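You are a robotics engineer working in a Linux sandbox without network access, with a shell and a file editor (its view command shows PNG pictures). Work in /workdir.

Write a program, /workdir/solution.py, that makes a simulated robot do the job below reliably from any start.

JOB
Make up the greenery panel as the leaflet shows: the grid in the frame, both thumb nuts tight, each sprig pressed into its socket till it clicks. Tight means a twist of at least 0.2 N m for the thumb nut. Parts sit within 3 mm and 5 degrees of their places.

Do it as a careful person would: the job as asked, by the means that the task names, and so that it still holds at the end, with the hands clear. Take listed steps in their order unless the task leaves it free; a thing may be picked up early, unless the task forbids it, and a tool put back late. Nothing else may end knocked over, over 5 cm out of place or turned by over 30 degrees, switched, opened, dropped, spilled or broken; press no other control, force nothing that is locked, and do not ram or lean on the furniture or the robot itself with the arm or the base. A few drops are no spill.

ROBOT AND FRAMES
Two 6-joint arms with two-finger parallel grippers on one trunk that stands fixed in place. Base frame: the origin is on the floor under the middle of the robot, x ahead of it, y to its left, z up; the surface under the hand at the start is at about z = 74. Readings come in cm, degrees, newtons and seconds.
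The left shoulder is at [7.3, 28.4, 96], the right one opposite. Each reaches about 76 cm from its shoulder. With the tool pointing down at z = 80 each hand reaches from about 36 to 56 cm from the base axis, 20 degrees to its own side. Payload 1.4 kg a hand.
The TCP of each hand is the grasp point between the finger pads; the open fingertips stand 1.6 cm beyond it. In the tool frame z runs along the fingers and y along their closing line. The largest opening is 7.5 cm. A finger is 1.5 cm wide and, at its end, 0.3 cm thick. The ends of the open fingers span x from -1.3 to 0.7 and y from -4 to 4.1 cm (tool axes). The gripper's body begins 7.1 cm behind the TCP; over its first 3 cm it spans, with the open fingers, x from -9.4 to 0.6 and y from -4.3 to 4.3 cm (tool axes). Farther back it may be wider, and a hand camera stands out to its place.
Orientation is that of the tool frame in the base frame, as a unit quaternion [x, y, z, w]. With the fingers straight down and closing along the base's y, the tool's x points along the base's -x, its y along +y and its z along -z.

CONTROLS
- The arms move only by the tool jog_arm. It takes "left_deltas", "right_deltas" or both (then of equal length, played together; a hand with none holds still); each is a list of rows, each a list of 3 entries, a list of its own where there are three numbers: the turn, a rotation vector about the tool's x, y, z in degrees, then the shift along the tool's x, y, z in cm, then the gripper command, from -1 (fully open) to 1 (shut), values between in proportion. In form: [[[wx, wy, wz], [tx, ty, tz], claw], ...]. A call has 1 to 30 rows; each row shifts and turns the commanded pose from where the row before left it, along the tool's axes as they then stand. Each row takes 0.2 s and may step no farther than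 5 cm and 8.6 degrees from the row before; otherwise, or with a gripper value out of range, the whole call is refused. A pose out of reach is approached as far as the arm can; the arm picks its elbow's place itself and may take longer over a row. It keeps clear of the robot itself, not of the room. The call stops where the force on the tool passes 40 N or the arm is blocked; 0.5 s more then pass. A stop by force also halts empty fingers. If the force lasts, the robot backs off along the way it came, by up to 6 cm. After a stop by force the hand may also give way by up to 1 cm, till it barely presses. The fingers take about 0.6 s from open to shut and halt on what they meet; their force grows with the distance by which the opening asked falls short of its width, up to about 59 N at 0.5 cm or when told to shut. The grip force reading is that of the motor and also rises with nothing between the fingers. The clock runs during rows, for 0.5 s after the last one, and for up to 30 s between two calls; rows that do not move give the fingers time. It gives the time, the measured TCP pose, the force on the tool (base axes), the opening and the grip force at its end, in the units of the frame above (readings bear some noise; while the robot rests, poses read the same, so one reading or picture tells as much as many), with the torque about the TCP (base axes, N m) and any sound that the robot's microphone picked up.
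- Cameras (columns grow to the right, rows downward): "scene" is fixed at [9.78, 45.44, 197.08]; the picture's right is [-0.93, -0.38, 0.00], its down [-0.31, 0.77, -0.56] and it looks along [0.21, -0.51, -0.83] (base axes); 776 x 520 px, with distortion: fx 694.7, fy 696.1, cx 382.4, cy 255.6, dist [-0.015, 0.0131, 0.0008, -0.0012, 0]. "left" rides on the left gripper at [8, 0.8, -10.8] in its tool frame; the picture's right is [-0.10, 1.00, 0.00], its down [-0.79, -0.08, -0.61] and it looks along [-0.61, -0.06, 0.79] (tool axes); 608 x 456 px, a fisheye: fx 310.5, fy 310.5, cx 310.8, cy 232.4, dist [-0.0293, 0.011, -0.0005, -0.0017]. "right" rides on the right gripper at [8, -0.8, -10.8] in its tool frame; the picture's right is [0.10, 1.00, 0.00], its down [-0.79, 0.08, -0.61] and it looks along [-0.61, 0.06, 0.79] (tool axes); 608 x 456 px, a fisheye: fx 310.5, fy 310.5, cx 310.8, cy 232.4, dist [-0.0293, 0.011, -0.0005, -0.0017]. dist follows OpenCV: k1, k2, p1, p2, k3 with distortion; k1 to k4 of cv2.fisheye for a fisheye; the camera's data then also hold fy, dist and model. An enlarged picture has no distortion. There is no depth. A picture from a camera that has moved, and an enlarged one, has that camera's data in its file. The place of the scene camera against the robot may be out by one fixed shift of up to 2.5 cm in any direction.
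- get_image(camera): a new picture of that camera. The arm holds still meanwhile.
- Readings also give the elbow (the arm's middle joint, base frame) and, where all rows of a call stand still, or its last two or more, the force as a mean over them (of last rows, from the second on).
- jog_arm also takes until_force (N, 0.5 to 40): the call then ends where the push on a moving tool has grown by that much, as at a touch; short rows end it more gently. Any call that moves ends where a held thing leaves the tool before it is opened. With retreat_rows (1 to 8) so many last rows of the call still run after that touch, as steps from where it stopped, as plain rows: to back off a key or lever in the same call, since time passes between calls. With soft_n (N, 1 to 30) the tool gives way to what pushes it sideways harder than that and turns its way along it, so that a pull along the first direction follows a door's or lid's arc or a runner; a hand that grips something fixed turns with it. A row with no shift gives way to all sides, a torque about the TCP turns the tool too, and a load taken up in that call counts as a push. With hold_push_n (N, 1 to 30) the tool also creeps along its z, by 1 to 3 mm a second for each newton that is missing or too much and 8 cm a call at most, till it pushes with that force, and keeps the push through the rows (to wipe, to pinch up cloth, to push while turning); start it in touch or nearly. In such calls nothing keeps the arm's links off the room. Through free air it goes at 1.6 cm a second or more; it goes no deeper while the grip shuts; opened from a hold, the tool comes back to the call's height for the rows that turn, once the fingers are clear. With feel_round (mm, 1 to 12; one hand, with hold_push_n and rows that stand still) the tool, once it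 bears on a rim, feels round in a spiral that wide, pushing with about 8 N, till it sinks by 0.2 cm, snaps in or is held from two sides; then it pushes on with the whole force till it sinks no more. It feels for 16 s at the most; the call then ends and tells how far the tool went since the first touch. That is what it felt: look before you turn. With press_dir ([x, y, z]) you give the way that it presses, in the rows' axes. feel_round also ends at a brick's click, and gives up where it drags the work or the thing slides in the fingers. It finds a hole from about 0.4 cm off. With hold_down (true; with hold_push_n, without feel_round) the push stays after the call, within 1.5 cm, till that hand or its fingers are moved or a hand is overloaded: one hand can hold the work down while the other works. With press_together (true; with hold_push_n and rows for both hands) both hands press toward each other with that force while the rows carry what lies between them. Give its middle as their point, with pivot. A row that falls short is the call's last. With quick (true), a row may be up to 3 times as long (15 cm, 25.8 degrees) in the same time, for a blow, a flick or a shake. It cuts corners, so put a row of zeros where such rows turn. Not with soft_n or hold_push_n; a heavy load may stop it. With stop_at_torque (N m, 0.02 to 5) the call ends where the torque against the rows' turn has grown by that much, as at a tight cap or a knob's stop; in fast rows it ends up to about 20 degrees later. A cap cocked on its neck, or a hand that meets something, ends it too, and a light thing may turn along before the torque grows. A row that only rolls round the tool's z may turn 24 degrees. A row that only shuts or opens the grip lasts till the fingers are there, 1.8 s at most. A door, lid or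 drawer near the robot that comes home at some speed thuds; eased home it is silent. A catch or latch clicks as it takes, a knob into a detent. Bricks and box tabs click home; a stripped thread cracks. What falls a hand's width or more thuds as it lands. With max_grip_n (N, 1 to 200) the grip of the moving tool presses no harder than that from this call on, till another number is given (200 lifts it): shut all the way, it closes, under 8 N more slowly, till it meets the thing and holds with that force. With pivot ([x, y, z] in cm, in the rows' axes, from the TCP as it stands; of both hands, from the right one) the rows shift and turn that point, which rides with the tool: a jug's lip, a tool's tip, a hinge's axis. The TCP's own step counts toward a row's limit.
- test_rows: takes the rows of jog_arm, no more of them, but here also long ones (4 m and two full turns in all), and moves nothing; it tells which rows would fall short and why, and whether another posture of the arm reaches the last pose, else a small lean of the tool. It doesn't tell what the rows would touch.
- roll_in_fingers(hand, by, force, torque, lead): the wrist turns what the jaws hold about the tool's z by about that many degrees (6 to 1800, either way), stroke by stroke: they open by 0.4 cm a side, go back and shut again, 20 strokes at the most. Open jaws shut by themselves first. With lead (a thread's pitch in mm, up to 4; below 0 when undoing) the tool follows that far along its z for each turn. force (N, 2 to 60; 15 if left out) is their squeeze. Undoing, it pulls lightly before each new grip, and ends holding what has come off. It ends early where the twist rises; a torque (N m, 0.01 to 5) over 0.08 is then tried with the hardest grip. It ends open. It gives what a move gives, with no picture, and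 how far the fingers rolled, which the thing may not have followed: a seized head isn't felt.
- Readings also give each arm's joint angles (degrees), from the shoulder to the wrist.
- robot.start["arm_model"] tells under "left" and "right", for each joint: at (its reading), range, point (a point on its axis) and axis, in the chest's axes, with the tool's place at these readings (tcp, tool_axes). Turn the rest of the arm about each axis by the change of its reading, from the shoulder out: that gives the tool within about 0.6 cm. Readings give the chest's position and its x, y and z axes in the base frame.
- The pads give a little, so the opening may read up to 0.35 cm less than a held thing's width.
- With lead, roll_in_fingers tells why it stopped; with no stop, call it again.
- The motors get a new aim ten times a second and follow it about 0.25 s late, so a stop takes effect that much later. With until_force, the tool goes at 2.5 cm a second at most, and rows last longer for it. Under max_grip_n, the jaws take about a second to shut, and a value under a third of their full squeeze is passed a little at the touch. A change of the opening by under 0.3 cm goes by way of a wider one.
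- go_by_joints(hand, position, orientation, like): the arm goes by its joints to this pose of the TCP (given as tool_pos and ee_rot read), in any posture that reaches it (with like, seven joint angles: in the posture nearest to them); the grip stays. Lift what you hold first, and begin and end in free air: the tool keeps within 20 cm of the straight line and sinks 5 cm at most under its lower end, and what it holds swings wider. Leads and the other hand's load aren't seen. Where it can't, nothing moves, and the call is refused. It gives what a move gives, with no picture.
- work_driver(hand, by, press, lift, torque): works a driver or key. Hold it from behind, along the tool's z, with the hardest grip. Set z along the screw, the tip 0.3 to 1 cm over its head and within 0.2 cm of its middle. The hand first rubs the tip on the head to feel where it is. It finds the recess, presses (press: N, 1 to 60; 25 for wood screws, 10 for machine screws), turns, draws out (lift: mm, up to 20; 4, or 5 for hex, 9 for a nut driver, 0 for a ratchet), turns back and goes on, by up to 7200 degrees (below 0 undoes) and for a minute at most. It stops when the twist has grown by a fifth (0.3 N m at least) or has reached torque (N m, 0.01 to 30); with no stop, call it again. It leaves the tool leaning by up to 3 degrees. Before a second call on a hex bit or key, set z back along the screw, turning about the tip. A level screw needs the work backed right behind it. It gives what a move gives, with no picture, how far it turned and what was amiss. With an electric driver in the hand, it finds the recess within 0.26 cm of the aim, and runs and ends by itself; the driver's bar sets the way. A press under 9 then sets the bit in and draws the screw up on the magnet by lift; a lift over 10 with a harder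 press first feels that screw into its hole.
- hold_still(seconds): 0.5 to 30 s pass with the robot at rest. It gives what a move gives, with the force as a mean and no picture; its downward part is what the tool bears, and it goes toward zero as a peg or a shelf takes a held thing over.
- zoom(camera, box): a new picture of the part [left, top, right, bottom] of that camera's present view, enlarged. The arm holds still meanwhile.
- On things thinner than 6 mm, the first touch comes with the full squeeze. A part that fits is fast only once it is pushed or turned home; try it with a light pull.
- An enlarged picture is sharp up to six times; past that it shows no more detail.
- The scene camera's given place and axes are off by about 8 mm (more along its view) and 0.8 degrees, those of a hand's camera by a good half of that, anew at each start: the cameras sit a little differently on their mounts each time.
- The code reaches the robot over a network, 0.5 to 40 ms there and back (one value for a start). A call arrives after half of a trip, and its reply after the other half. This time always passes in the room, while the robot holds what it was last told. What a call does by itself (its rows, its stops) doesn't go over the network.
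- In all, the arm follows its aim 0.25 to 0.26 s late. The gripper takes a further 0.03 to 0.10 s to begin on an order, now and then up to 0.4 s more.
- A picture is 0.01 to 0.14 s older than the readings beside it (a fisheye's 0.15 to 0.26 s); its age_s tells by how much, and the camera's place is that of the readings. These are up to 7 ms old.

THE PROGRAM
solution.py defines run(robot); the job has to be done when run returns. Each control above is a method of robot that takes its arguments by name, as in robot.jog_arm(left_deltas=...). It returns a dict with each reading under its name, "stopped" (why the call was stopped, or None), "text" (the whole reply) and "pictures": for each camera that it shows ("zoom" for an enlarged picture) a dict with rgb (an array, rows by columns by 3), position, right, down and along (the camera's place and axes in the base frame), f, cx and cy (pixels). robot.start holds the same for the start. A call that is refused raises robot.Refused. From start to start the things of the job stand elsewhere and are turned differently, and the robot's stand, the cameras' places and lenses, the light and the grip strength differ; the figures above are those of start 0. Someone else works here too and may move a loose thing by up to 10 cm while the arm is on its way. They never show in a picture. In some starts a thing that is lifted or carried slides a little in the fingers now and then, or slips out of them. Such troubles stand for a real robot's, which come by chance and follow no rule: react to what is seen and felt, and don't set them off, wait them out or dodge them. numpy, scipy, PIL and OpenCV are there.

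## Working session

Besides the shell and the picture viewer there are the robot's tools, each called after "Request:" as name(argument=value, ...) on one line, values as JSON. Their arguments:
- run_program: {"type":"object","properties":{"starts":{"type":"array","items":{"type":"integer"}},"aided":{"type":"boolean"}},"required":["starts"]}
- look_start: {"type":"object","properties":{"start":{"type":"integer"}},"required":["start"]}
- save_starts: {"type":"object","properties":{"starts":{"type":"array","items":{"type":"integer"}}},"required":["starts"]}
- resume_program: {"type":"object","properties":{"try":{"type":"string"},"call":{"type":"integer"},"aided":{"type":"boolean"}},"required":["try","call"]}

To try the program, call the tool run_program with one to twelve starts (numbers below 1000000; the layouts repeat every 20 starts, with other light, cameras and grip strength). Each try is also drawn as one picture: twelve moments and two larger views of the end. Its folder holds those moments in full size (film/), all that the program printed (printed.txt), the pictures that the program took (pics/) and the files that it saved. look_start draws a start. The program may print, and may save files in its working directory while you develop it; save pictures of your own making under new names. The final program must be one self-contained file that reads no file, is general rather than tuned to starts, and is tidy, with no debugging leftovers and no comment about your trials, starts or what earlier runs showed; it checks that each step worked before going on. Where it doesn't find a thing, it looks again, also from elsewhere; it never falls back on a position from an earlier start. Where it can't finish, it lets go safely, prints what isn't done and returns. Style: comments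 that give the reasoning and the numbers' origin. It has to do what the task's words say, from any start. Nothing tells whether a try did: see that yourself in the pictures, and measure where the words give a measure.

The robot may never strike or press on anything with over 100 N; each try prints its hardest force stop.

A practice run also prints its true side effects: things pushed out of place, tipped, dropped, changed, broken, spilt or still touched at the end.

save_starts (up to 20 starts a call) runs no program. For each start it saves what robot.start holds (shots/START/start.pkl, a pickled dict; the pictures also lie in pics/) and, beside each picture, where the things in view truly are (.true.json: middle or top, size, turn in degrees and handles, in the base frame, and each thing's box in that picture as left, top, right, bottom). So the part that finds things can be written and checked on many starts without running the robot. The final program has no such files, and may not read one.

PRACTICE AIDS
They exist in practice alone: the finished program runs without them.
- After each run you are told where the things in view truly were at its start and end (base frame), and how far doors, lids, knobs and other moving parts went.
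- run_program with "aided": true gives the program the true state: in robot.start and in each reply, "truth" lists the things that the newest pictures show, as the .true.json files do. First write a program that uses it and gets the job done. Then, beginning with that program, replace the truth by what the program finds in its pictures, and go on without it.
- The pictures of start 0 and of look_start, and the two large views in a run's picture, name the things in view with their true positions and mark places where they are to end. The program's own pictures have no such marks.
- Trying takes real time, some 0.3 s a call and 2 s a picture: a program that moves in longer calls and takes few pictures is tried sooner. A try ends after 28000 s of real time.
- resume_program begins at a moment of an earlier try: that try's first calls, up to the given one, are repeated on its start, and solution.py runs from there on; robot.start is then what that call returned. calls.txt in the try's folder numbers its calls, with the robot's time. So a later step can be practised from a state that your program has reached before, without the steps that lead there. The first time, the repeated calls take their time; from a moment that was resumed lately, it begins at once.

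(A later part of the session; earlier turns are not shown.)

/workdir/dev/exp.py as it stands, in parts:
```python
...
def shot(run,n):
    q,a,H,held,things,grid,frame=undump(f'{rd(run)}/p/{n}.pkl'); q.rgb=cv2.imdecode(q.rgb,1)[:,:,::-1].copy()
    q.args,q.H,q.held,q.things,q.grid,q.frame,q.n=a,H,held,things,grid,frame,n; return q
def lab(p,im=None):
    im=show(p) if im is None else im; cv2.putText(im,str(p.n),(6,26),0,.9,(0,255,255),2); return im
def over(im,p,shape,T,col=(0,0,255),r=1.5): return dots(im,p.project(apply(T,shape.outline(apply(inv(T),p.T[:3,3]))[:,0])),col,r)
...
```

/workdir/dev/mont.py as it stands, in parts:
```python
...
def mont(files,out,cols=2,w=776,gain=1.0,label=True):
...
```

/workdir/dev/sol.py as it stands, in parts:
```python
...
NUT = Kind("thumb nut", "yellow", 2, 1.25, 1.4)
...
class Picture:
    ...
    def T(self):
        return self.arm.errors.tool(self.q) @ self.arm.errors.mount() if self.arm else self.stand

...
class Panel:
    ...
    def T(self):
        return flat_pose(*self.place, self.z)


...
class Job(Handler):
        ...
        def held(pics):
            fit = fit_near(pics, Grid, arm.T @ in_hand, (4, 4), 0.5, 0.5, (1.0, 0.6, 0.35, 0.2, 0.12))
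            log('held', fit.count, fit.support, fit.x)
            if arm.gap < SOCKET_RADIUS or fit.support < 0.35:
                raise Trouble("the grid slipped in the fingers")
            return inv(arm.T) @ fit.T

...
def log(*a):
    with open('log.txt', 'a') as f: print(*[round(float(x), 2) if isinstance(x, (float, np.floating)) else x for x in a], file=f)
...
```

Request:
run_program(starts=[20,23,27,28])

```text
start 20: the program ran to its end; ended at 380 s after 272 calls; force stops 0; side effects: none; picture: runs/022_start20/film.png
truly, at the start (base frame, cm): lattice grid middle [33.5, 7.9, 74.9], turned 166.0 degrees; thumb nut middle [45.5, -8.5, 75.0], turned -46.0 degrees; boxwood sprig middle [19.3, -61.2, 76.7], turned 84.0 degrees; purple flower sprig middle [40.7, -46.1, 76.0], turned -112.0 degrees; yellow grass sprig middle [23.2, -24.4, 76.7], turned 147.0 degrees; boxwood sprig middle [43.3, -56.3, 77.1], turned -90.0 degrees; yellow grass sprig middle [43.0, -63.9, 76.7], turned 93.0 degrees; white flower sprig middle [17.7, -51.4, 76.7], turned -16.0 degrees; yellow grass sprig middle [55.3, -51.9, 76.7], turned 165.0 degrees; boxwood sprig middle [22.5, -35.9, 76.7], turned 11.0 degrees; yellow grass sprig middle [27.8, -68.5, 76.8], turned 0.0 degrees; purple flower sprig middle [55.0, -61.3, 76.7], turned 136.0 degrees; boxwood sprig middle [53.0, -42.7, 76.7], turned -97.0 degrees; brown box lid flap middle [32.2, 25.0, 74.1], turned to 0.0 degrees (shut 90.0, open 0.0); sprig holder middle [35.2, -53.0, 74.8], turned -90.0 degrees; purple tier middle [25.7, -75.0, 76.5], turned -90.0 degrees
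truly, at the end (base frame, cm): lattice grid middle [39.2, -28.1, 75.8], turned 90.0 degrees; thumb nut middle [52.9, -20.1, 75.0], turned -101.0 degrees; thumb nut middle [45.5, -8.5, 75.0], turned -46.0 degrees; boxwood sprig middle [19.3, -61.2, 76.7], turned 84.0 degrees; purple flower sprig middle [45.1, -24.7, 78.3], turned 126.0 degrees; yellow grass sprig middle [23.2, -24.4, 76.7], turned 147.0 degrees; boxwood sprig middle [43.3, -56.3, 77.1], turned -90.0 degrees; yellow grass sprig middle [43.0, -63.9, 76.7], turned 93.0 degrees; white flower sprig middle [17.7, -51.4, 76.7], turned -16.0 degrees; yellow grass sprig middle [55.3, -51.9, 76.7], turned 165.0 degrees; boxwood sprig middle [22.5, -35.9, 76.7], turned 11.0 degrees; yellow grass sprig middle [45.1, -31.5, 78.3], turned 103.0 degrees; purple flower sprig middle [55.0, -61.3, 76.7], turned 136.0 degrees; boxwood sprig middle [53.0, -42.7, 76.7], turned -97.0 degrees; brown box right back ear middle [21.5, 46.0, 74.1], turned to 0.0 degrees (shut 90.0, open 0.0); brown box right lid wing middle [22.5, 34.9, 74.1], turned to 0.0 degrees (shut 90.0, open 0.0)
truly, parts that move: brown box lid flap turns from 90 (shut) to 0 (open) degrees: 0 at the start, 0 to 0 on the way, 0 at the end; brown box right lid wing turns from 90 (shut) to 0 (open) degrees: 0 at the start, 0 to 0 on the way, 0 at the end; brown box lid turns from 90 (shut) to 0 (open) degrees: 0 at the start, 0 to 0 on the way, 0 at the end; brown box left lid wing turns from 90 (shut) to 0 (open) degrees: 0 at the start, 0 to 0 on the way, 0 at the end; brown box left back ear turns from 90 (shut) to 0 (open) degrees: 0 at the start, 0 to 0 on the way, 0 at the end; brown box back wall turns from 90 (shut) to 0 (open) degrees: -0 at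 the start, -0 to -0 on the way, -0 at the end; brown box right back ear turns from 90 (shut) to 0 (open) degrees: 0 at the start, 0 to 0 on the way, 0 at the end
yellow sprig: the yellow sprig does not go into place
The panel is made up.

start 23: the program ran to its end; ended at 373 s after 275 calls; force stops 0; side effects: none; picture: runs/022_start23/film.png
truly, at the start (base frame, cm): lattice grid middle [47.7, 7.2, 74.9], turned 1.0 degrees; thumb nut middle [39.6, -9.7, 75.0], turned -117.0 degrees; thumb nut middle [28.9, -33.5, 75.0], turned -34.0 degrees; boxwood sprig middle [44.3, -64.9, 76.7], turned -80.0 degrees; purple flower sprig middle [37.6, -46.9, 76.2], turned 36.0 degrees; yellow grass sprig middle [30.8, -47.0, 76.7], turned -117.0 degrees; boxwood sprig middle [29.7, -39.6, 76.7], turned 114.0 degrees; yellow grass sprig middle [62.6, -63.4, 76.7], turned 127.0 degrees; white flower sprig middle [34.8, -20.9, 76.7], turned -106.0 degrees; yellow grass sprig middle [70.1, -54.7, 76.7], turned -46.0 degrees; boxwood sprig middle [30.1, -27.8, 76.7], turned 99.0 degrees; yellow grass sprig middle [42.5, -56.3, 77.1], turned -90.0 degrees; purple flower sprig middle [37.8, -63.3, 76.7], turned 95.0 degrees; boxwood sprig middle [28.8, -62.2, 76.7], turned -160.0 degrees; purple tier middle [35.7, -75.0, 76.5], turned -90.0 degrees; sprig holder middle [45.2, -53.0, 74.8], turned -90.0 degrees
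truly, at the end (base frame, cm): lattice grid middle [53.8, -15.6, 77.1], turned 47.0 degrees; thumb nut middle [39.6, -9.7, 75.0], turned -117.0 degrees; thumb nut middle [28.9, -33.5, 75.0], turned -34.0 degrees; boxwood sprig middle [44.3, -64.9, 76.7], turned -80.0 degrees; purple flower sprig middle [34.7, -7.7, 75.7], turned 33.0 degrees; yellow grass sprig middle [30.8, -47.0, 76.7], turned -117.0 degrees; boxwood sprig middle [29.7, -39.6, 76.7], turned 114.0 degrees; yellow grass sprig middle [62.6, -63.4, 76.7], turned 127.0 degrees; white flower sprig middle [34.8, -20.9, 76.7], turned -106.0 degrees; yellow grass sprig middle [70.1, -54.7, 76.7], turned -46.0 degrees; boxwood sprig middle [30.1, -27.8, 76.7], turned 99.0 degrees; yellow grass sprig middle [42.5, -56.3, 77.1], turned -90.0 degrees; purple flower sprig middle [37.8, -63.3, 76.7], turned 95.0 degrees; boxwood sprig middle [28.8, -62.2, 76.7], turned -160.0 degrees; brown box right back ear middle [31.5, 46.0, 74.1], turned to 0.0 degrees (shut 90.0, open 0.0); wall frame middle [49.1, -27.9, 75.3], turned -90.0 degrees
truly, parts that move: brown box lid flap turns from 90 (shut) to 0 (open) degrees: 0 at the start, 0 to 0 on the way, 0 at the end; brown box right lid wing turns from 90 (shut) to 0 (open) degrees: 0 at the start, 0 to 0 on the way, 0 at the end; brown box lid turns from 90 (shut) to 0 (open) degrees: 0 at the start, 0 to 0 on the way, 0 at the end; brown box back wall turns from 90 (shut) to 0 (open) degrees: -0 at the start, -0 to -0 on the way, -0 at the end; brown box right side turns from 90 (shut) to 0 (open) degrees: -0 at the start, -0 to -0 on the way, -0 at the end; brown box right back ear turns from 90 (shut) to 0 (open) degrees: 0 at the start, 0 to 0 on the way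, 0 at the end
purple sprig: the purple sprig does not go into place
purple sprig: the purple sprig does not click
purple sprig: the purple sprig does not click
aborted

start 27: the program ran to its end; ended at 249 s after 185 calls; force stops 0; side effects: none; picture: runs/022_start27/film.png
truly, at the start (base frame, cm): lattice grid middle [47.3, 21.6, 74.9], turned -4.0 degrees; thumb nut middle [62.9, -11.0, 75.0], turned -10.0 degrees; thumb nut middle [32.3, 3.1, 75.0], turned 17.0 degrees; boxwood sprig middle [51.9, -43.0, 76.7], turned -165.0 degrees; purple flower sprig middle [70.8, -38.8, 76.7], turned 139.0 degrees; yellow grass sprig middle [31.7, -29.7, 77.1], turned -90.0 degrees; boxwood sprig middle [53.3, -36.3, 77.1], turned -90.0 degrees; yellow grass sprig middle [47.9, -36.3, 77.1], turned -90.0 degrees; white flower sprig middle [37.1, -44.2, 76.7], turned -85.0 degrees; yellow grass sprig middle [71.1, -32.8, 76.7], turned 101.0 degrees; boxwood sprig middle [43.7, -44.7, 76.7], turned 6.0 degrees; yellow grass sprig middle [33.1, -21.5, 76.7], turned 153.0 degrees; purple flower sprig middle [30.4, -41.6, 76.7], turned -27.0 degrees; boxwood sprig middle [51.9, -26.9, 76.7], turned 53.0 degrees; wall frame middle [49.2, -8.0, 75.3], turned -90.0 degrees; purple tier middle [35.7, -55.0, 76.5], turned -90.0 degrees
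truly, at the end (base frame, cm): lattice grid middle [49.3, -8.0, 75.8], turned -90.0 degrees; thumb nut middle [62.9, -11.0, 75.0], turned -10.0 degrees; thumb nut middle [32.3, 3.1, 75.0], turned 17.0 degrees; boxwood sprig middle [51.9, -43.0, 76.7], turned -165.0 degrees; purple flower sprig middle [70.8, -38.8, 76.7], turned 139.0 degrees; yellow grass sprig middle [31.7, -29.7, 77.1], turned -90.0 degrees; boxwood sprig middle [53.3, -36.3, 77.1], turned -90.0 degrees; yellow grass sprig middle [47.9, -36.3, 77.1], turned -90.0 degrees; white flower sprig middle [37.1, -44.2, 76.7], turned -85.0 degrees; yellow grass sprig middle [55.2, -11.4, 78.3], turned -124.0 degrees; boxwood sprig middle [43.7, -44.7, 76.7], turned 6.0 degrees; yellow grass sprig middle [33.1, -21.5, 76.7], turned 153.0 degrees; purple flower sprig middle [30.4, -41.6, 76.7], turned -27.0 degrees; boxwood sprig middle [51.9, -26.9, 76.7], turned 53.0 degrees; brown box right lid wing middle [32.5, 54.9, 74.1], turned to 0.0 degrees (shut 90.0, open 0.0); purple tier middle [35.7, -55.0, 76.5], turned -90.0 degrees
truly, parts that move: brown box lid flap turns from 90 (shut) to 0 (open) degrees: 0 at the start, 0 to 0 on the way, 0 at the end; brown box right lid wing turns from 90 (shut) to 0 (open) degrees: 0 at the start, 0 to 0 on the way, 0 at the end; brown box lid turns from 90 (shut) to 0 (open) degrees: 0 at the start, 0 to 0 on the way, 0 at the end
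The panel is made up.

start 28: the program ran to its end; ended at 353 s after 261 calls; force stops 0; side effects: sprig grass4 on the floor; sprig white1 is still touched; picture: runs/022_start28/film.png
truly, at the start (base frame, cm): lattice grid middle [47.7, 14.0, 74.9], turned 156.0 degrees; thumb nut middle [28.2, -7.3, 75.0], turned 143.0 degrees; thumb nut middle [32.5, -15.7, 75.0], turned -111.0 degrees; boxwood sprig middle [35.8, -52.0, 76.7], turned -176.0 degrees; purple flower sprig middle [47.9, -39.7, 77.1], turned -90.0 degrees; yellow grass sprig middle [52.6, -55.2, 76.7], turned -6.0 degrees; boxwood sprig middle [60.7, -55.1, 76.7], turned 123.0 degrees; yellow grass sprig middle [26.1, -42.2, 76.7], turned -70.0 degrees; white flower sprig middle [32.6, -30.7, 76.8], turned 150.0 degrees; yellow grass sprig middle [64.6, -42.6, 76.7], turned 86.0 degrees; boxwood sprig middle [28.8, -51.1, 76.7], turned -124.0 degrees; yellow grass sprig middle [30.2, -27.6, 76.7], turned -23.0 degrees; purple flower sprig middle [44.1, -54.6, 76.7], turned -55.0 degrees; boxwood sprig middle [63.1, -24.5, 76.7], turned -167.0 degrees; sprig holder middle [45.2, -43.0, 74.8], turned -90.0 degrees; wall frame middle [49.2, -18.0, 75.3], turned -90.0 degrees
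truly, at the end (base frame, cm): lattice grid middle [49.2, -18.0, 75.8], turned 90.0 degrees; thumb nut middle [28.2, -7.3, 75.0], turned 143.0 degrees; thumb nut middle [32.5, -15.7, 75.0], turned -111.0 degrees; boxwood sprig middle [35.8, -52.0, 76.7], turned -176.0 degrees; purple flower sprig middle [47.9, -39.7, 77.1], turned -90.0 degrees; yellow grass sprig middle [52.6, -55.2, 76.7], turned -6.0 degrees; boxwood sprig middle [60.7, -55.1, 76.7], turned 123.0 degrees; yellow grass sprig middle [26.1, -42.2, 76.7], turned -70.0 degrees; white flower sprig middle [34.5, 10.0, 78.9], turned 152.0 degrees; yellow grass sprig middle [64.6, -42.6, 76.7], turned 86.0 degrees; boxwood sprig middle [28.8, -51.1, 76.7], turned -124.0 degrees; purple flower sprig middle [44.1, -54.6, 76.7], turned -55.0 degrees; boxwood sprig middle [63.1, -24.5, 76.7], turned -167.0 degrees; brown box lid flap middle [42.2, 35.0, 74.1], turned to 0.0 degrees (shut 90.0, open 0.0); sprig holder middle [45.2, -43.0, 74.8], turned -90.0 degrees; wall frame middle [49.2, -18.0, 75.3], turned -90.0 degrees
truly, parts that move: brown box lid flap turns from 90 (shut) to 0 (open) degrees: 0 at the start, 0 to 0 on the way, 0 at the end; brown box right lid wing turns from 90 (shut) to 0 (open) degrees: 0 at the start, 0 to 0 on the way, 0 at the end; brown box lid turns from 90 (shut) to 0 (open) degrees: 0 at the start, 0 to 0 on the way, 0 at the end; brown box right back ear turns from 90 (shut) to 0 (open) degrees: 0 at the start, 0 to 0 on the way, 0 at the end
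aborted
```

```bash
cd /workdir; cat > dev/lg.sh <<'E'
#!/bin/bash
# lg.sh run start [from-pattern]: compact log
f=$(printf "/workdir/runs/%03d_start%s/log.txt" $1 $2)
awk '/^  #/{sub(/ +#/,"");sub(/ look/,"L");sub(/ zoom/,"Z");p=p" #"$0;next}{print $0 p;p=""}' $f | tr -s ' '
E
chmod +x dev/lg.sh; dev/lg.sh 22 28 | cut -c1-160
```

```text
== finding the parts 0.0 0.0
heads thumb nut [0.93 0.76 0.45 0.44] #3L #6L #9L #12L #15L #18L #21L #24L #27L #30L #33L #36L #39L #42L
heads white sprig [0.8 0.48 0.45]
heads yellow sprig [0.98 0.97 0.96 0.88 0.51 0.45]
heads purple sprig [0.98 0.97 0.55 0.5 ]
heads boxwood sprig [0.98 0.98 0.97 0.97]
checkpoint 2 call 42
== the grid in the frame 22.2 46.6
eyes [36.8 12.06 0.3 27.74 8.46 0.24] #45L
held 409 0.79 [ 0.07 -0.05 0.23 0.01 0.04 0.01] #48L #51L #55L #59L #63L #69L
held 385 0.62 [ 0.04 -0.06 -0.03 0. 0. -0.01] #72Z #73Z #74L
studs 50 0.37 [-0. 0.01 0.25 -0.25 -0.17 -0.02]
held 397 0.63 [ 0.01 0. -0.03 0. -0. -0. ] #79Z #80Z #81L
studs 82 0.6 [-0. -0.02 -0.27 0.2 0.37 -0.02]
left 0.05 [-0.04 -0.22 -0.15]
eyes [11.29 0.07 0.95 11.15 0.06 0.93] #91L
checkpoint 1 call 91
== white sprig 22.2 118.5
study 0.64 [ 0.26 -0.03 0.18 0.02 0.06 -0.04] #94L
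study 0.7 [ 0.2 0.17 0.14 0.03 -0.06 0.04] #97L
study 0.71 [ 0.33 0.2 -0.15 -0.11 0.12 -0.01] #100L
study 0.7 [-0.22 0.02 -0.14 -0.19 -0.09 0.01] #103L
stem -0.2 0.76 [ 0.74 -0.07 -0.67] #106L #107Z #111L #112Z
located white sprig [ 32.65 -30.79 75.96] [ 0.74 -0.07 -0.67] 0.69
plan 14.29 right False [ 0.7 -0.5 -0.51]
take 0.52 [-0.15 0.09 -0.02] #116Z
take 0.47 [-0.13 0.03 -0.02] #118Z
 NOTE 120 heard: thud
gap 4.3 [-0.22 -0.19 0.24]
 NOTE 121 heard: thud
 inhand 51 0.59 [ 0. 0. -0.09 0. -0.1 ] #122Z
 inhand 12 0.41 [ 3.41 0.19 -0. 0. -0. ]
 inhand 11 0.38 [ 3.38 0.18 -0. 0. -0. ]
lay 19.11 [32. 1. 76.15] [ 0.5 0.87 -0. ]
stem -0.2 0.65 [0.56 0.82 0.1 ] #132L #133Z #136L #137Z
located white sprig [31.36 1.42 76.35] [0.56 0.82 0.1 ] 0.67
plan 1.5 left True [ 0.79 -0. 0.62]
study 0.7 [ 0.01 0.07 -0.08 -0.12 0.09 0.19] #143L
study 0.75 [ 0.11 0.18 -0.09 -0.07 -0.01 0.27] #146L
study 0.73 [ 0.04 0.2 -0.12 -0.16 0.07 0.28] #149L
study 0.73 [-0.01 0.16 -0.17 -0.19 0.13 0.25] #152L
stem -0.2 0.8 [0.5 0.87 0.03] #155L #156Z #159L #160Z
located white sprig [31.4 1.06 76.24] [0.5 0.87 0.03] 0.68
plan 1.5 left True [ 0.79 -0. 0.62]
take 0.68 [ 0.11 0.2 -0.01] #164Z
take 0.66 [ 0.03 0.09 -0.02] #166Z
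gap 4.16 [-0.3 0.03 0.24]
 inhand 77 0.94 [ 0. 0. -0.01 0. 0.11] #171Z
 inhand 18 0.47 [-1.59 0.91 0.03 0. 0.01]
 inhand 14 0.37 [ 2.39 -0.15 0. -0. 0. ]
lay 5.79 [35. 7. 76.19] [-0.64 -0.54 0.54]
PATHCLEAR 183 -0.26 #182L #183Z
stem -0.4 0.49 [-0.78 -0.58 0.24] #187L #188Z
located white sprig [34.61 6.93 76.12] [-0.78 -0.58 0.24] 0.74
plan 1.5 left True [ 0.79 -0. 0.62]
PATHCLEAR 189 0.12
take 0.86 [ 0.2 -0.03 -0.01] #193Z
take 0.69 [ 0.05 -0.01 -0.01] #197Z
gap 4.12 [-0.28 -0.03 0.3 ]
 inhand 75 0.94 [ 0. 0. -0.11 0. 0.01] #200Z
 inhand 14 0.37 [ 3.59 -0.14 -0. -0. 0. ]
 inhand 32 0.84 [ 0.74 -3.12 -0.02 -0. -0.01]
lay 5.83 [35. 10. 76.19] [-0.64 -0.54 0.54]
PATHCLEAR 211 -0.45 #210L #211Z
stem -0.4 0.5 [-0.53 -0.64 0.56] #215L #216Z
located white sprig [35.69 9.62 75.85] [-0.53 -0.64 0.56] 0.72
plan 1.55 left True [ 0.79 -0. 0.62]
PATHCLEAR 217 -0.07
take 0.65 [-0.06 -0.3 0.03] #221Z
take 0.74 [-0.12 -0.14 0.02] #224Z
gap 4.07 [-0.36 0.06 0.23]
 inhand 82 1.04 [ 0. 0. -0.05 -0. 0.03] #230Z
 inhand 16 0.42 [ 2.69 1.07 0.04 -0. 0.01]
 inhand 17 0.45 [ 0.89 -0.43 0.01 -0. 0. ]
lay 5.73 [35. 10. 76.19] [-0.42 -0.73 0.54]
PATHCLEAR 241 0.71 #240L #241Z
stem -0.4 0.5 [-0.35 -0.6 0.72] #245L #246Z
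located white sprig [34.28 8.99 76.03] [-0.35 -0.6 0.72] 0.68
plan 1.5 left True [ 0.79 -0. 0.62]
PATHCLEAR 247 0.5
take 0.69 [ 0.15 -0.21 0.01] #250Z
take 0.75 [-0.06 -0.02 0.01] #256Z
gap 4.07 [-0.31 0.02 0.34]
 inhand 68 0.85 [ 0. 0. -0.06 0. 0.02] #261Z
 inhand 21 0.55 [ 5.03 -0.3 -0.02 -0. -0.01]
 inhand 22 0.58 [-0.75 -0.68 -0.01 0. -0.01]
ABORT
```

```bash
cd /workdir/dev; cat > w.py <<'E'
# w.py run start cols width n...: pictures, with the held thing's predicted outline
from exp import *
a=list(map(int,sys.argv[1:])); ims=[]
for n in a[4:]:
    p=shot(a[:2],n); im=lab(p)
    if p.held: over(im,p,Nut if p.held.kind==NUT else Stem,p.arm.T@p.H)
    ims.append(im)
mont(ims,'/workdir/view/a.png',a[2],a[3])
E
python3 w.py 22 28 4 450 107 112 116 118 122 133 171 183 200 230 250 261
```

```text
(no output)
```

View /workdir/view/a.png

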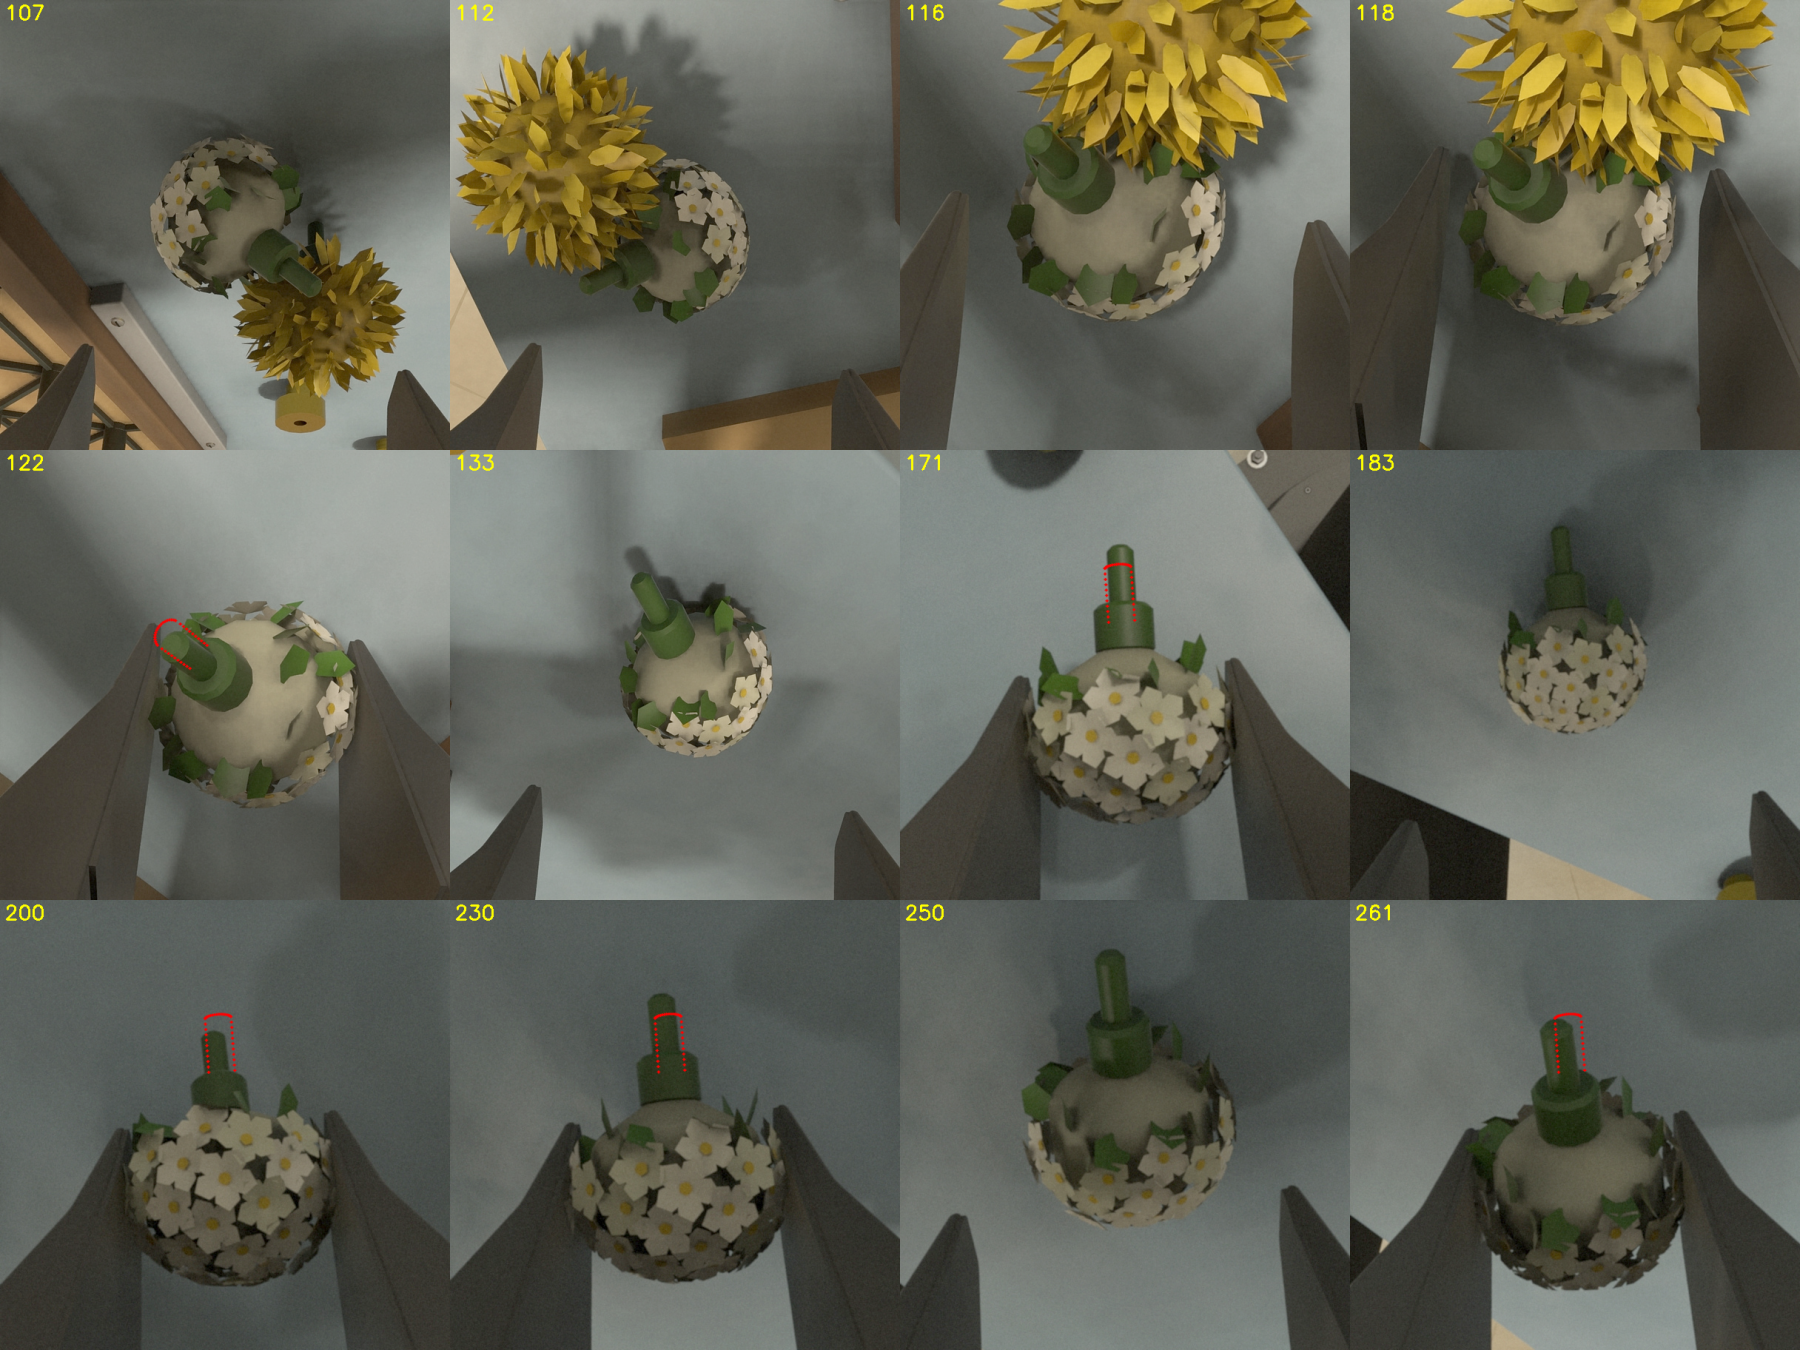

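```bash
cd /workdir; dev/lg.sh 22 23 | cut -c1-140 | head -64; echo; dev/lg.sh 22 20 | cut -c1-140 | grep -v "^study\|^held\|^studs"; echo;  dev/lg.sh 22 27 | cut -c1-140 | grep -v "^study\|^held\|^studs"
```

```text
== finding the parts 0.0 0.0
heads thumb nut [0.97 0.93 0.49 0.48] #3L #6L #9L #12L #15L #18L #21L #24L #27L #30L #33L #36L #39L #42L
heads white sprig [0.96 0.52 0.46]
heads yellow sprig [0.97 0.96 0.88 0.82]
heads purple sprig [0.99 0.79 0.55 0.54]
heads boxwood sprig [0.97 0.97 0.96 0.95]
checkpoint 2 call 42
== the grid in the frame 22.3 49.4
eyes [35.77 9.55 0.06 35.34 12.89 0.03] #45L
held 416 0.83 [-0.13 -0.03 -0.29 -0.01 -0.01 0.03] #48L #51L #55L #60L #63L #69L
held 432 0.73 [-0.01 0.02 0.03 -0.01 0. -0. ] #72Z #73Z #74L
studs 94 0.69 [-0. -0.01 -0.22 0.03 -0.12 -0.04]
held 442 0.74 [ 0.03 -0.02 -0. 0. 0. 0. ] #80Z #81Z #82L
studs 71 0.52 [-0. 0.02 0.97 -0.04 0. 0.01]
left 1.86 [ 0.21 -0.07 1.66]
held 403 0.67 [-0.03 -0.09 -0.02 -0.01 -0. 0. ] #90Z #91Z #92L
studs 61 0.45 [-0. -0.01 -0.66 -0. -0.02 -0.01]
left 0.11 [ 0.05 0.04 -0.09]
eyes [11.19 0.16 0.96 11.25 0.11 0.96] #105L
checkpoint 1 call 105
== purple sprig 22.3 141.1
study 0.66 [-0.29 0.03 0.01 -0.03 -0.05 -0.03] #108L
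study 0.72 [ 0.05 0.09 -0.35 0.16 0.01 -0. ] #111L
study 0.7 [-0.38 -0.36 -0.29 0.33 -0.16 -0.08] #115L
study 0.69 [-0.12 -0.09 -0.1 0.03 -0.16 -0.1 ] #118L
stem -0.4 0.79 [-0.62 0.79 -0.03] #121L #122Z #125L #126Z
located purple sprig [ 36.26 -46.73 76.1 ] [-0.62 0.79 -0.03] 0.68
plan 9.38 right True [ 0.61 -0.71 0.35]
take 0.74 [ 0.03 0.08 -0.01] #131Z
take 0.62 [ 0.08 0.06 -0.01] #133Z
gap 3.96 [-0.33 0. 0.33]
 inhand 75 0.97 [ 0. 0. -0.04 0. 0.05] #138Z
 inhand 19 0.5 [-4.98 0.22 0.05 0. 0.03]
 inhand 19 0.5 [ 1.13 0.17 0.01 -0. 0. ]
 inhand 62 0.79 [ 0. 0. -0.04 -0. 0.06] #142Z
 inhand 15 0.39 [ 0.24 -0.03 -0. 0. -0. ]
 inhand 15 0.39 [ 2.42 0.25 0. -0. -0. ]
TROUBLE the purple sprig does not go into place
lay 5.73 [32. -5. 76.19] [-0.15 0.83 0.54]
== purple sprig 22.3 214.7
MOVED [32.27 -4.93 76.13] [29.27 -9.43 76.3 ] #153L #154Z #157L #158Z
plan 0.0 right True [ 0.47 -0. 0.88]
stem -0.3 0.73 [-0.81 -0.17 0.56] #161L #162Z #165L #166Z
located purple sprig [29.53 -9.53 76.15] [-0.81 -0.17 0.56] 0.87
plan 3.0 right True [ 0.33 -0.71 0.62]
take 0.77 [-0.07 -0.08 -0.01] #170Z
take 0.69 [-0.12 0.08 0.02] #172Z
gap 4.14 [-0.33 0.04 0.22]
 inhand 66 0.81 [ 0. 0. -0.12 -0. -0.02] #177Z
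 inhand 32 0.94 [-1.45 1.27 0.04 -0. 0.02]
 inhand 64 0.79 [ 0. 0. -0.05 -0. 0.03] #181Z
 inhand 30 0.88 [ 0.11 0.67 0.03 -0. 0.01]
 socket 53 0.54 [-0.24 -0.14 -0.01]
 sunk [ 0.02 -0.04 -0.67] [0.4, 0.6, 0.7]
 press [0.19 0.2 0.21] [-2.2, -0.9, 2.6] 
 press [0.23 0.2 0.08] [-6.8, -3.4, 9.4] 
TROUBLE the purple sprig does not click
lay 5.76 [32. -5. 76.19] [-0.15 0.83 0.54]
== purple sprig 22.3 282.4
stem -0.4 0.87 [0.12 0.82 0.56] #204L #205Z #208L #209Z
located purple sprig [33.28 -4.81 76.18] [0.12 0.82 0.56] 0.74
plan 0.5 right True [ 0.59 -0. 0.81]
take 0.73 [-0.14 0.02 -0.01] #213Z
take 0.63 [-0.03 0.05 -0.01] #215Z

== finding the parts 0.0 0.0
heads thumb nut [0.87 0.84 0.62 0.45] #3L #6L #9L #12L #15L #18L #21L #24L #27L #30L #33L #36L #39L #42L
heads white sprig [0.92 0.54 0.49]
heads yellow sprig [0.97 0.96 0.93 0.91 0.52 0.5 ]
heads purple sprig [0.98 0.98 0.65 0.55]
heads boxwood sprig [0.98 0.98 0.98 0.97 0.59]
checkpoint 3 call 42
== the grid in the frame 22.4 49.5
eyes [38.54 16.76 0.11 33.21 5.04 0.03] #45L
left 0.21 [ 0. -0.02 0.01]
eyes [11.14 0.13 0.91 11.3 0.03 0.88] #94L
checkpoint 2 call 94
== yellow sprig 22.4 124.9
stem -0.1 0.6 [-0.12 0.58 -0.81] #111L #112Z #115L #116Z
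located yellow sprig [ 28.95 -67.36 76. ] [-0.12 0.58 -0.81] 0.42
plan 14.22 right False [-0.98 -0. -0.21]
take 0.64 [ 0.05 -0.13 0.11] #120Z
take 0.64 [-0. 0.01 0.01] #122Z
gap 4.08 [-0.28 0.02 0.17]
 inhand 41 0.56 [ 0. 0. 0.05 -0. 0.06] #125Z
 inhand 5 0.13 [ 0.07 -0.35 -0. 0. -0.01]
 inhand 0 0.0 [0. 0. 0. 0. 0.]
lay 6.08 [29. 1. 76.19] [-0.42 0.73 0.54]
stem -0.4 0.71 [-0.51 0.84 -0.17] #136L #137Z #140L #141Z
located yellow sprig [28.89 1.6 76.07] [-0.51 0.84 -0.17] 0.71
plan 10.74 right False [ 0.98 -0. 0.21]
take 0.46 [-0.07 0.07 0. ] #146Z
take 0.46 [-0.13 0.01 0. ] #149Z
gap 4.08 [-0.32 0.07 0.29]
 inhand 44 0.61 [ 0. 0. -0.19 0. -0.08] #156Z
 inhand 15 0.39 [ 2.94 -0.81 0.02 -0.01 0.01]
 inhand 15 0.39 [ 5.15 -1.89 -0. -0.01 0.01]
lay 5.9 [29. -2. 76.19] [-0.42 0.73 0.54]
MOVED [28.98 -2.01 76.61] [33.98 -3.51 76.3 ] #166L #167Z #170L #171Z
plan 0.0 right True [ 0.47 -0. 0.88]
stem -0.4 0.8 [0.69 0.46 0.56] #174L #175Z #178L #179Z
located yellow sprig [33.79 -3.43 76.16] [0.69 0.46 0.56] 0.65
plan 1.05 right True [ 0.69 -0. 0.72]
take 0.54 [-0.07 0. 0. ] #183Z
take 0.52 [-0.03 0.06 0.01] #186Z
gap 4.08 [-0.33 0.02 0.26]
 inhand 38 0.52 [ 0. 0. -0.17 -0. -0.06] #189Z
 inhand 18 0.47 [-0.64 1.26 0.04 0. 0.01]
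 inhand 28 0.74 [ 1.78 0.68 0.06 -0. 0.03]
 inhand 41 0.56 [ 0. 0. -0.14 -0. -0.03] #192Z
 inhand 16 0.42 [ 0.03 -0.01 0.01 0. 0.01]
 inhand 16 0.42 [-0.23 0.09 0.01 0. 0.01]
TROUBLE the yellow sprig does not go into place
lay 5.73 [29. -2. 76.19] [-0.42 0.73 0.54]
== yellow sprig 22.4 283.1
stem -0.1 0.5 [-0.45 0.78 0.44] #203L #204Z #207L #208Z
located yellow sprig [29.07 -2.35 76.25] [-0.45 0.78 0.44] 0.65
plan 0.05 right True [ 0.47 -0. 0.88]
take 0.58 [ 0.03 -0.02 0. ] #213Z
take 0.52 [0.01 0.12 0.01] #217Z
gap 4.08 [-0.33 0.09 0.29]
 inhand 33 0.45 [ 0. 0. -0.06 0. -0.06] #220Z
 inhand 29 0.76 [-0.78 -3.88 -0.07 -0. -0.03]
 inhand 29 0.4 [ 0. 0. -0.02 0. -0. ] #223Z
 inhand 28 0.74 [-0.28 0.3 0.01 -0. 0. ]
 socket 58 0.59 [0.07 0.02 0. ]
 sunk [-0. 0.04 -0.64] [-1.1, 0.5, 1.6]
 press [ 0.04 -0.05 0.17] [1.9, -0.4, 2.0] heard: snap
checkpoint 1 call 237
== purple sprig 22.4 330.2
stem -0.2 0.4 [-0.25 0.53 0.81] #241L #242Z #245L #246Z
located purple sprig [ 41.32 -44.8 76.62] [-0.25 0.53 0.81] 0.74
plan 1.81 right True [ 0.45 -0.26 0.85]
take 0.63 [0.08 0.05 0.01] #251Z
take 0.64 [ 0.03 -0.07 -0.02] #253Z
gap 4.14 [-0.29 -0.02 0.37]
 inhand 60 0.73 [ 0. 0. -0.19 -0. -0.05] #256Z
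 inhand 0 0.0 [0. 0. 0. 0. 0.]
 inhand 31 0.82 [ 0.89 2.47 0.04 -0. 0.02]
 inhand 69 0.83 [ 0. 0. -0.09 0. -0. ] #259Z
 inhand 28 0.74 [-0.08 1.17 0.06 0. 0.03]
 socket 38 0.53 [ 0. 0.04 -0. ]
 sunk [-0.04 0.01 -0.66] [-1.0, 0.5, 1.1]
 press [ 0.05 -0.18 0.14] [-0.8, -0.2, 1.4] heard: snap
checkpoint 0 call 270
== drawing back 22.4 374.9

== finding the parts 0.0 0.0
heads thumb nut [0.96 0.91 0.55 0.5 ] #3L #6L #9L #12L #15L #18L #21L #24L #27L #30L #33L #36L #39L #42L
heads white sprig [0.97 0.49 0.46]
heads yellow sprig [0.96 0.95 0.93 0.77 0.55 0.54]
heads purple sprig [0.98 0.93 0.53 0.52]
heads boxwood sprig [0.98 0.97 0.93 0.91]
checkpoint 2 call 42
== the grid in the frame 22.7 50.2
eyes [30.5 12.99 0.16 28.76 9.38 0.17] #45L
left 1.83 [0.1 0.11 1.63]
left 2.07 [-0.07 -0.03 1.87]
left 0.21 [0.01 0.05 0.01]
eyes [11.25 0.11 1.11 11.19 0.05 1.15] #108L
checkpoint 1 call 108
== yellow sprig 136.2 142.1
stem -0.6 0.73 [-0.69 0.03 -0.72] #124L #125Z #128L #129Z
located yellow sprig [ 71.16 -32.82 75.96] [-0.69 0.03 -0.72] 0.59
plan 24.79 right False [-1. -0. 0.]
take 0.57 [ 0.02 -0.01 0.04] #133Z
take 0.52 [-0.04 -0.08 -0.05] #139Z
gap 4.13 [-0.3 -0.06 0.35]
 inhand 40 0.53 [ 0. 0. -0.02 -0. 0. ] #142Z
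 inhand 0 0.0 [0. 0. 0. 0. 0.]
 inhand 0 0.0 [0. 0. 0. 0. 0.]
lay 5.75 [29. -2. 76.19] [-0.42 0.73 0.54]
stem -0.3 0.5 [-0.37 0.17 0.91] #152L #153Z #156L #157Z
located yellow sprig [28.74 -2.9 76.1 ] [-0.51 0.47 0.72] 0.68
plan 1.0 right True [ 0.45 -0.26 0.85]
take 0.63 [-0.06 -0.23 -0.01] #161Z
take 0.53 [ 0.08 -0.05 -0.01] #163Z
gap 4.37 [-0.37 0.02 0.19]
 inhand 38 0.47 [ 0. 0. -0.02 0. -0.03] #167Z
 inhand 17 0.45 [-3. 1.76 0.03 0. 0.01]
 inhand 36 0.95 [ 2.21 1.34 0.03 -0. 0.01]
 inhand 30 0.38 [ 0. 0. -0.03 0. -0.03] #171Z
 inhand 33 0.87 [-0.09 0.49 0.02 -0. 0.01]
 socket 44 0.55 [ 0.05 -0.04 -0. ]
 sunk [ 0.01 -0.02 -0.77] [-0.4, 0.0, 1.4]
 press [ 0.15 0.04 -0.06] [-4.2, -0.5, 8.1] heard: snap
checkpoint 0 call 183
== drawing back 136.2 243.1
```

```bash
cd /workdir; dev/lg.sh 22 23 | cut -c1-140 | tail -n +65; cd dev;  python3 w.py 22 23 4 450 122 126 138 142 162 166 177 181; cp ../view/a.png ../view/b.png; python3 w.py 22 20 4 450 112 116 125 137 156 189 192 223
```

```text
gap 4.07 [-0.28 0.12 0.3 ]
 inhand 88 1.09 [ 0. 0. -0.08 0. 0.02] #218Z
 inhand 18 0.47 [ 0.49 1.87 0.04 -0. 0.02]
 inhand 33 0.87 [ 0.9 -1.61 -0.01 -0. -0. ]
 inhand 90 1.12 [ 0. 0. -0.04 0. 0.06] #221Z
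 inhand 33 0.87 [-0.06 -0.07 0.01 0. 0. ]
 socket 38 0.53 [-0.09 -0. -0.01]
 sunk [ 0.16 0.07 -0.08] [-1.9, -0.3, 6.6]
 inhand 88 1.09 [ 0. 0. -0.04 0. 0.05] #230Z
 inhand 29 0.76 [-0.03 0.02 0.01 0. 0. ]
 socket 44 0.45 [-0.25 -0.19 -0.03]
 RIM [ 0.51 0.36 -0.04] [ 0.52 0.37 -0.05]
 sunk [ 0.05 0.05 -0.67] [0.1, -0.3, 1.2]
 press [0.26 0.11 0.2 ] [-1.1, -0.6, 3.2] 
 press [0.2 0.14 0.04] [-3.8, -1.2, 9.7] 
TROUBLE the purple sprig does not click
lay 5.73 [32. -5. 76.19] [-0.15 0.83 0.54]
== purple sprig 22.3 341.1
MOVED [32.08 -4.92 76.5 ] [36.08 -8.92 76.3 ] #256L #257Z #260L #261Z
plan 1.44 right True [0.45 0.26 0.85]
stem -0.2 0.48 [0.78 0.07 0.62] #264L #265Z #269L #270Z
located purple sprig [35.97 -8.37 76.2 ] [0.78 0.07 0.62] 0.77
plan 0.5 right True [ 0.59 -0. 0.81]
take 0.55 [ 0.03 -0.08 -0. ] #274Z
ABORT
```

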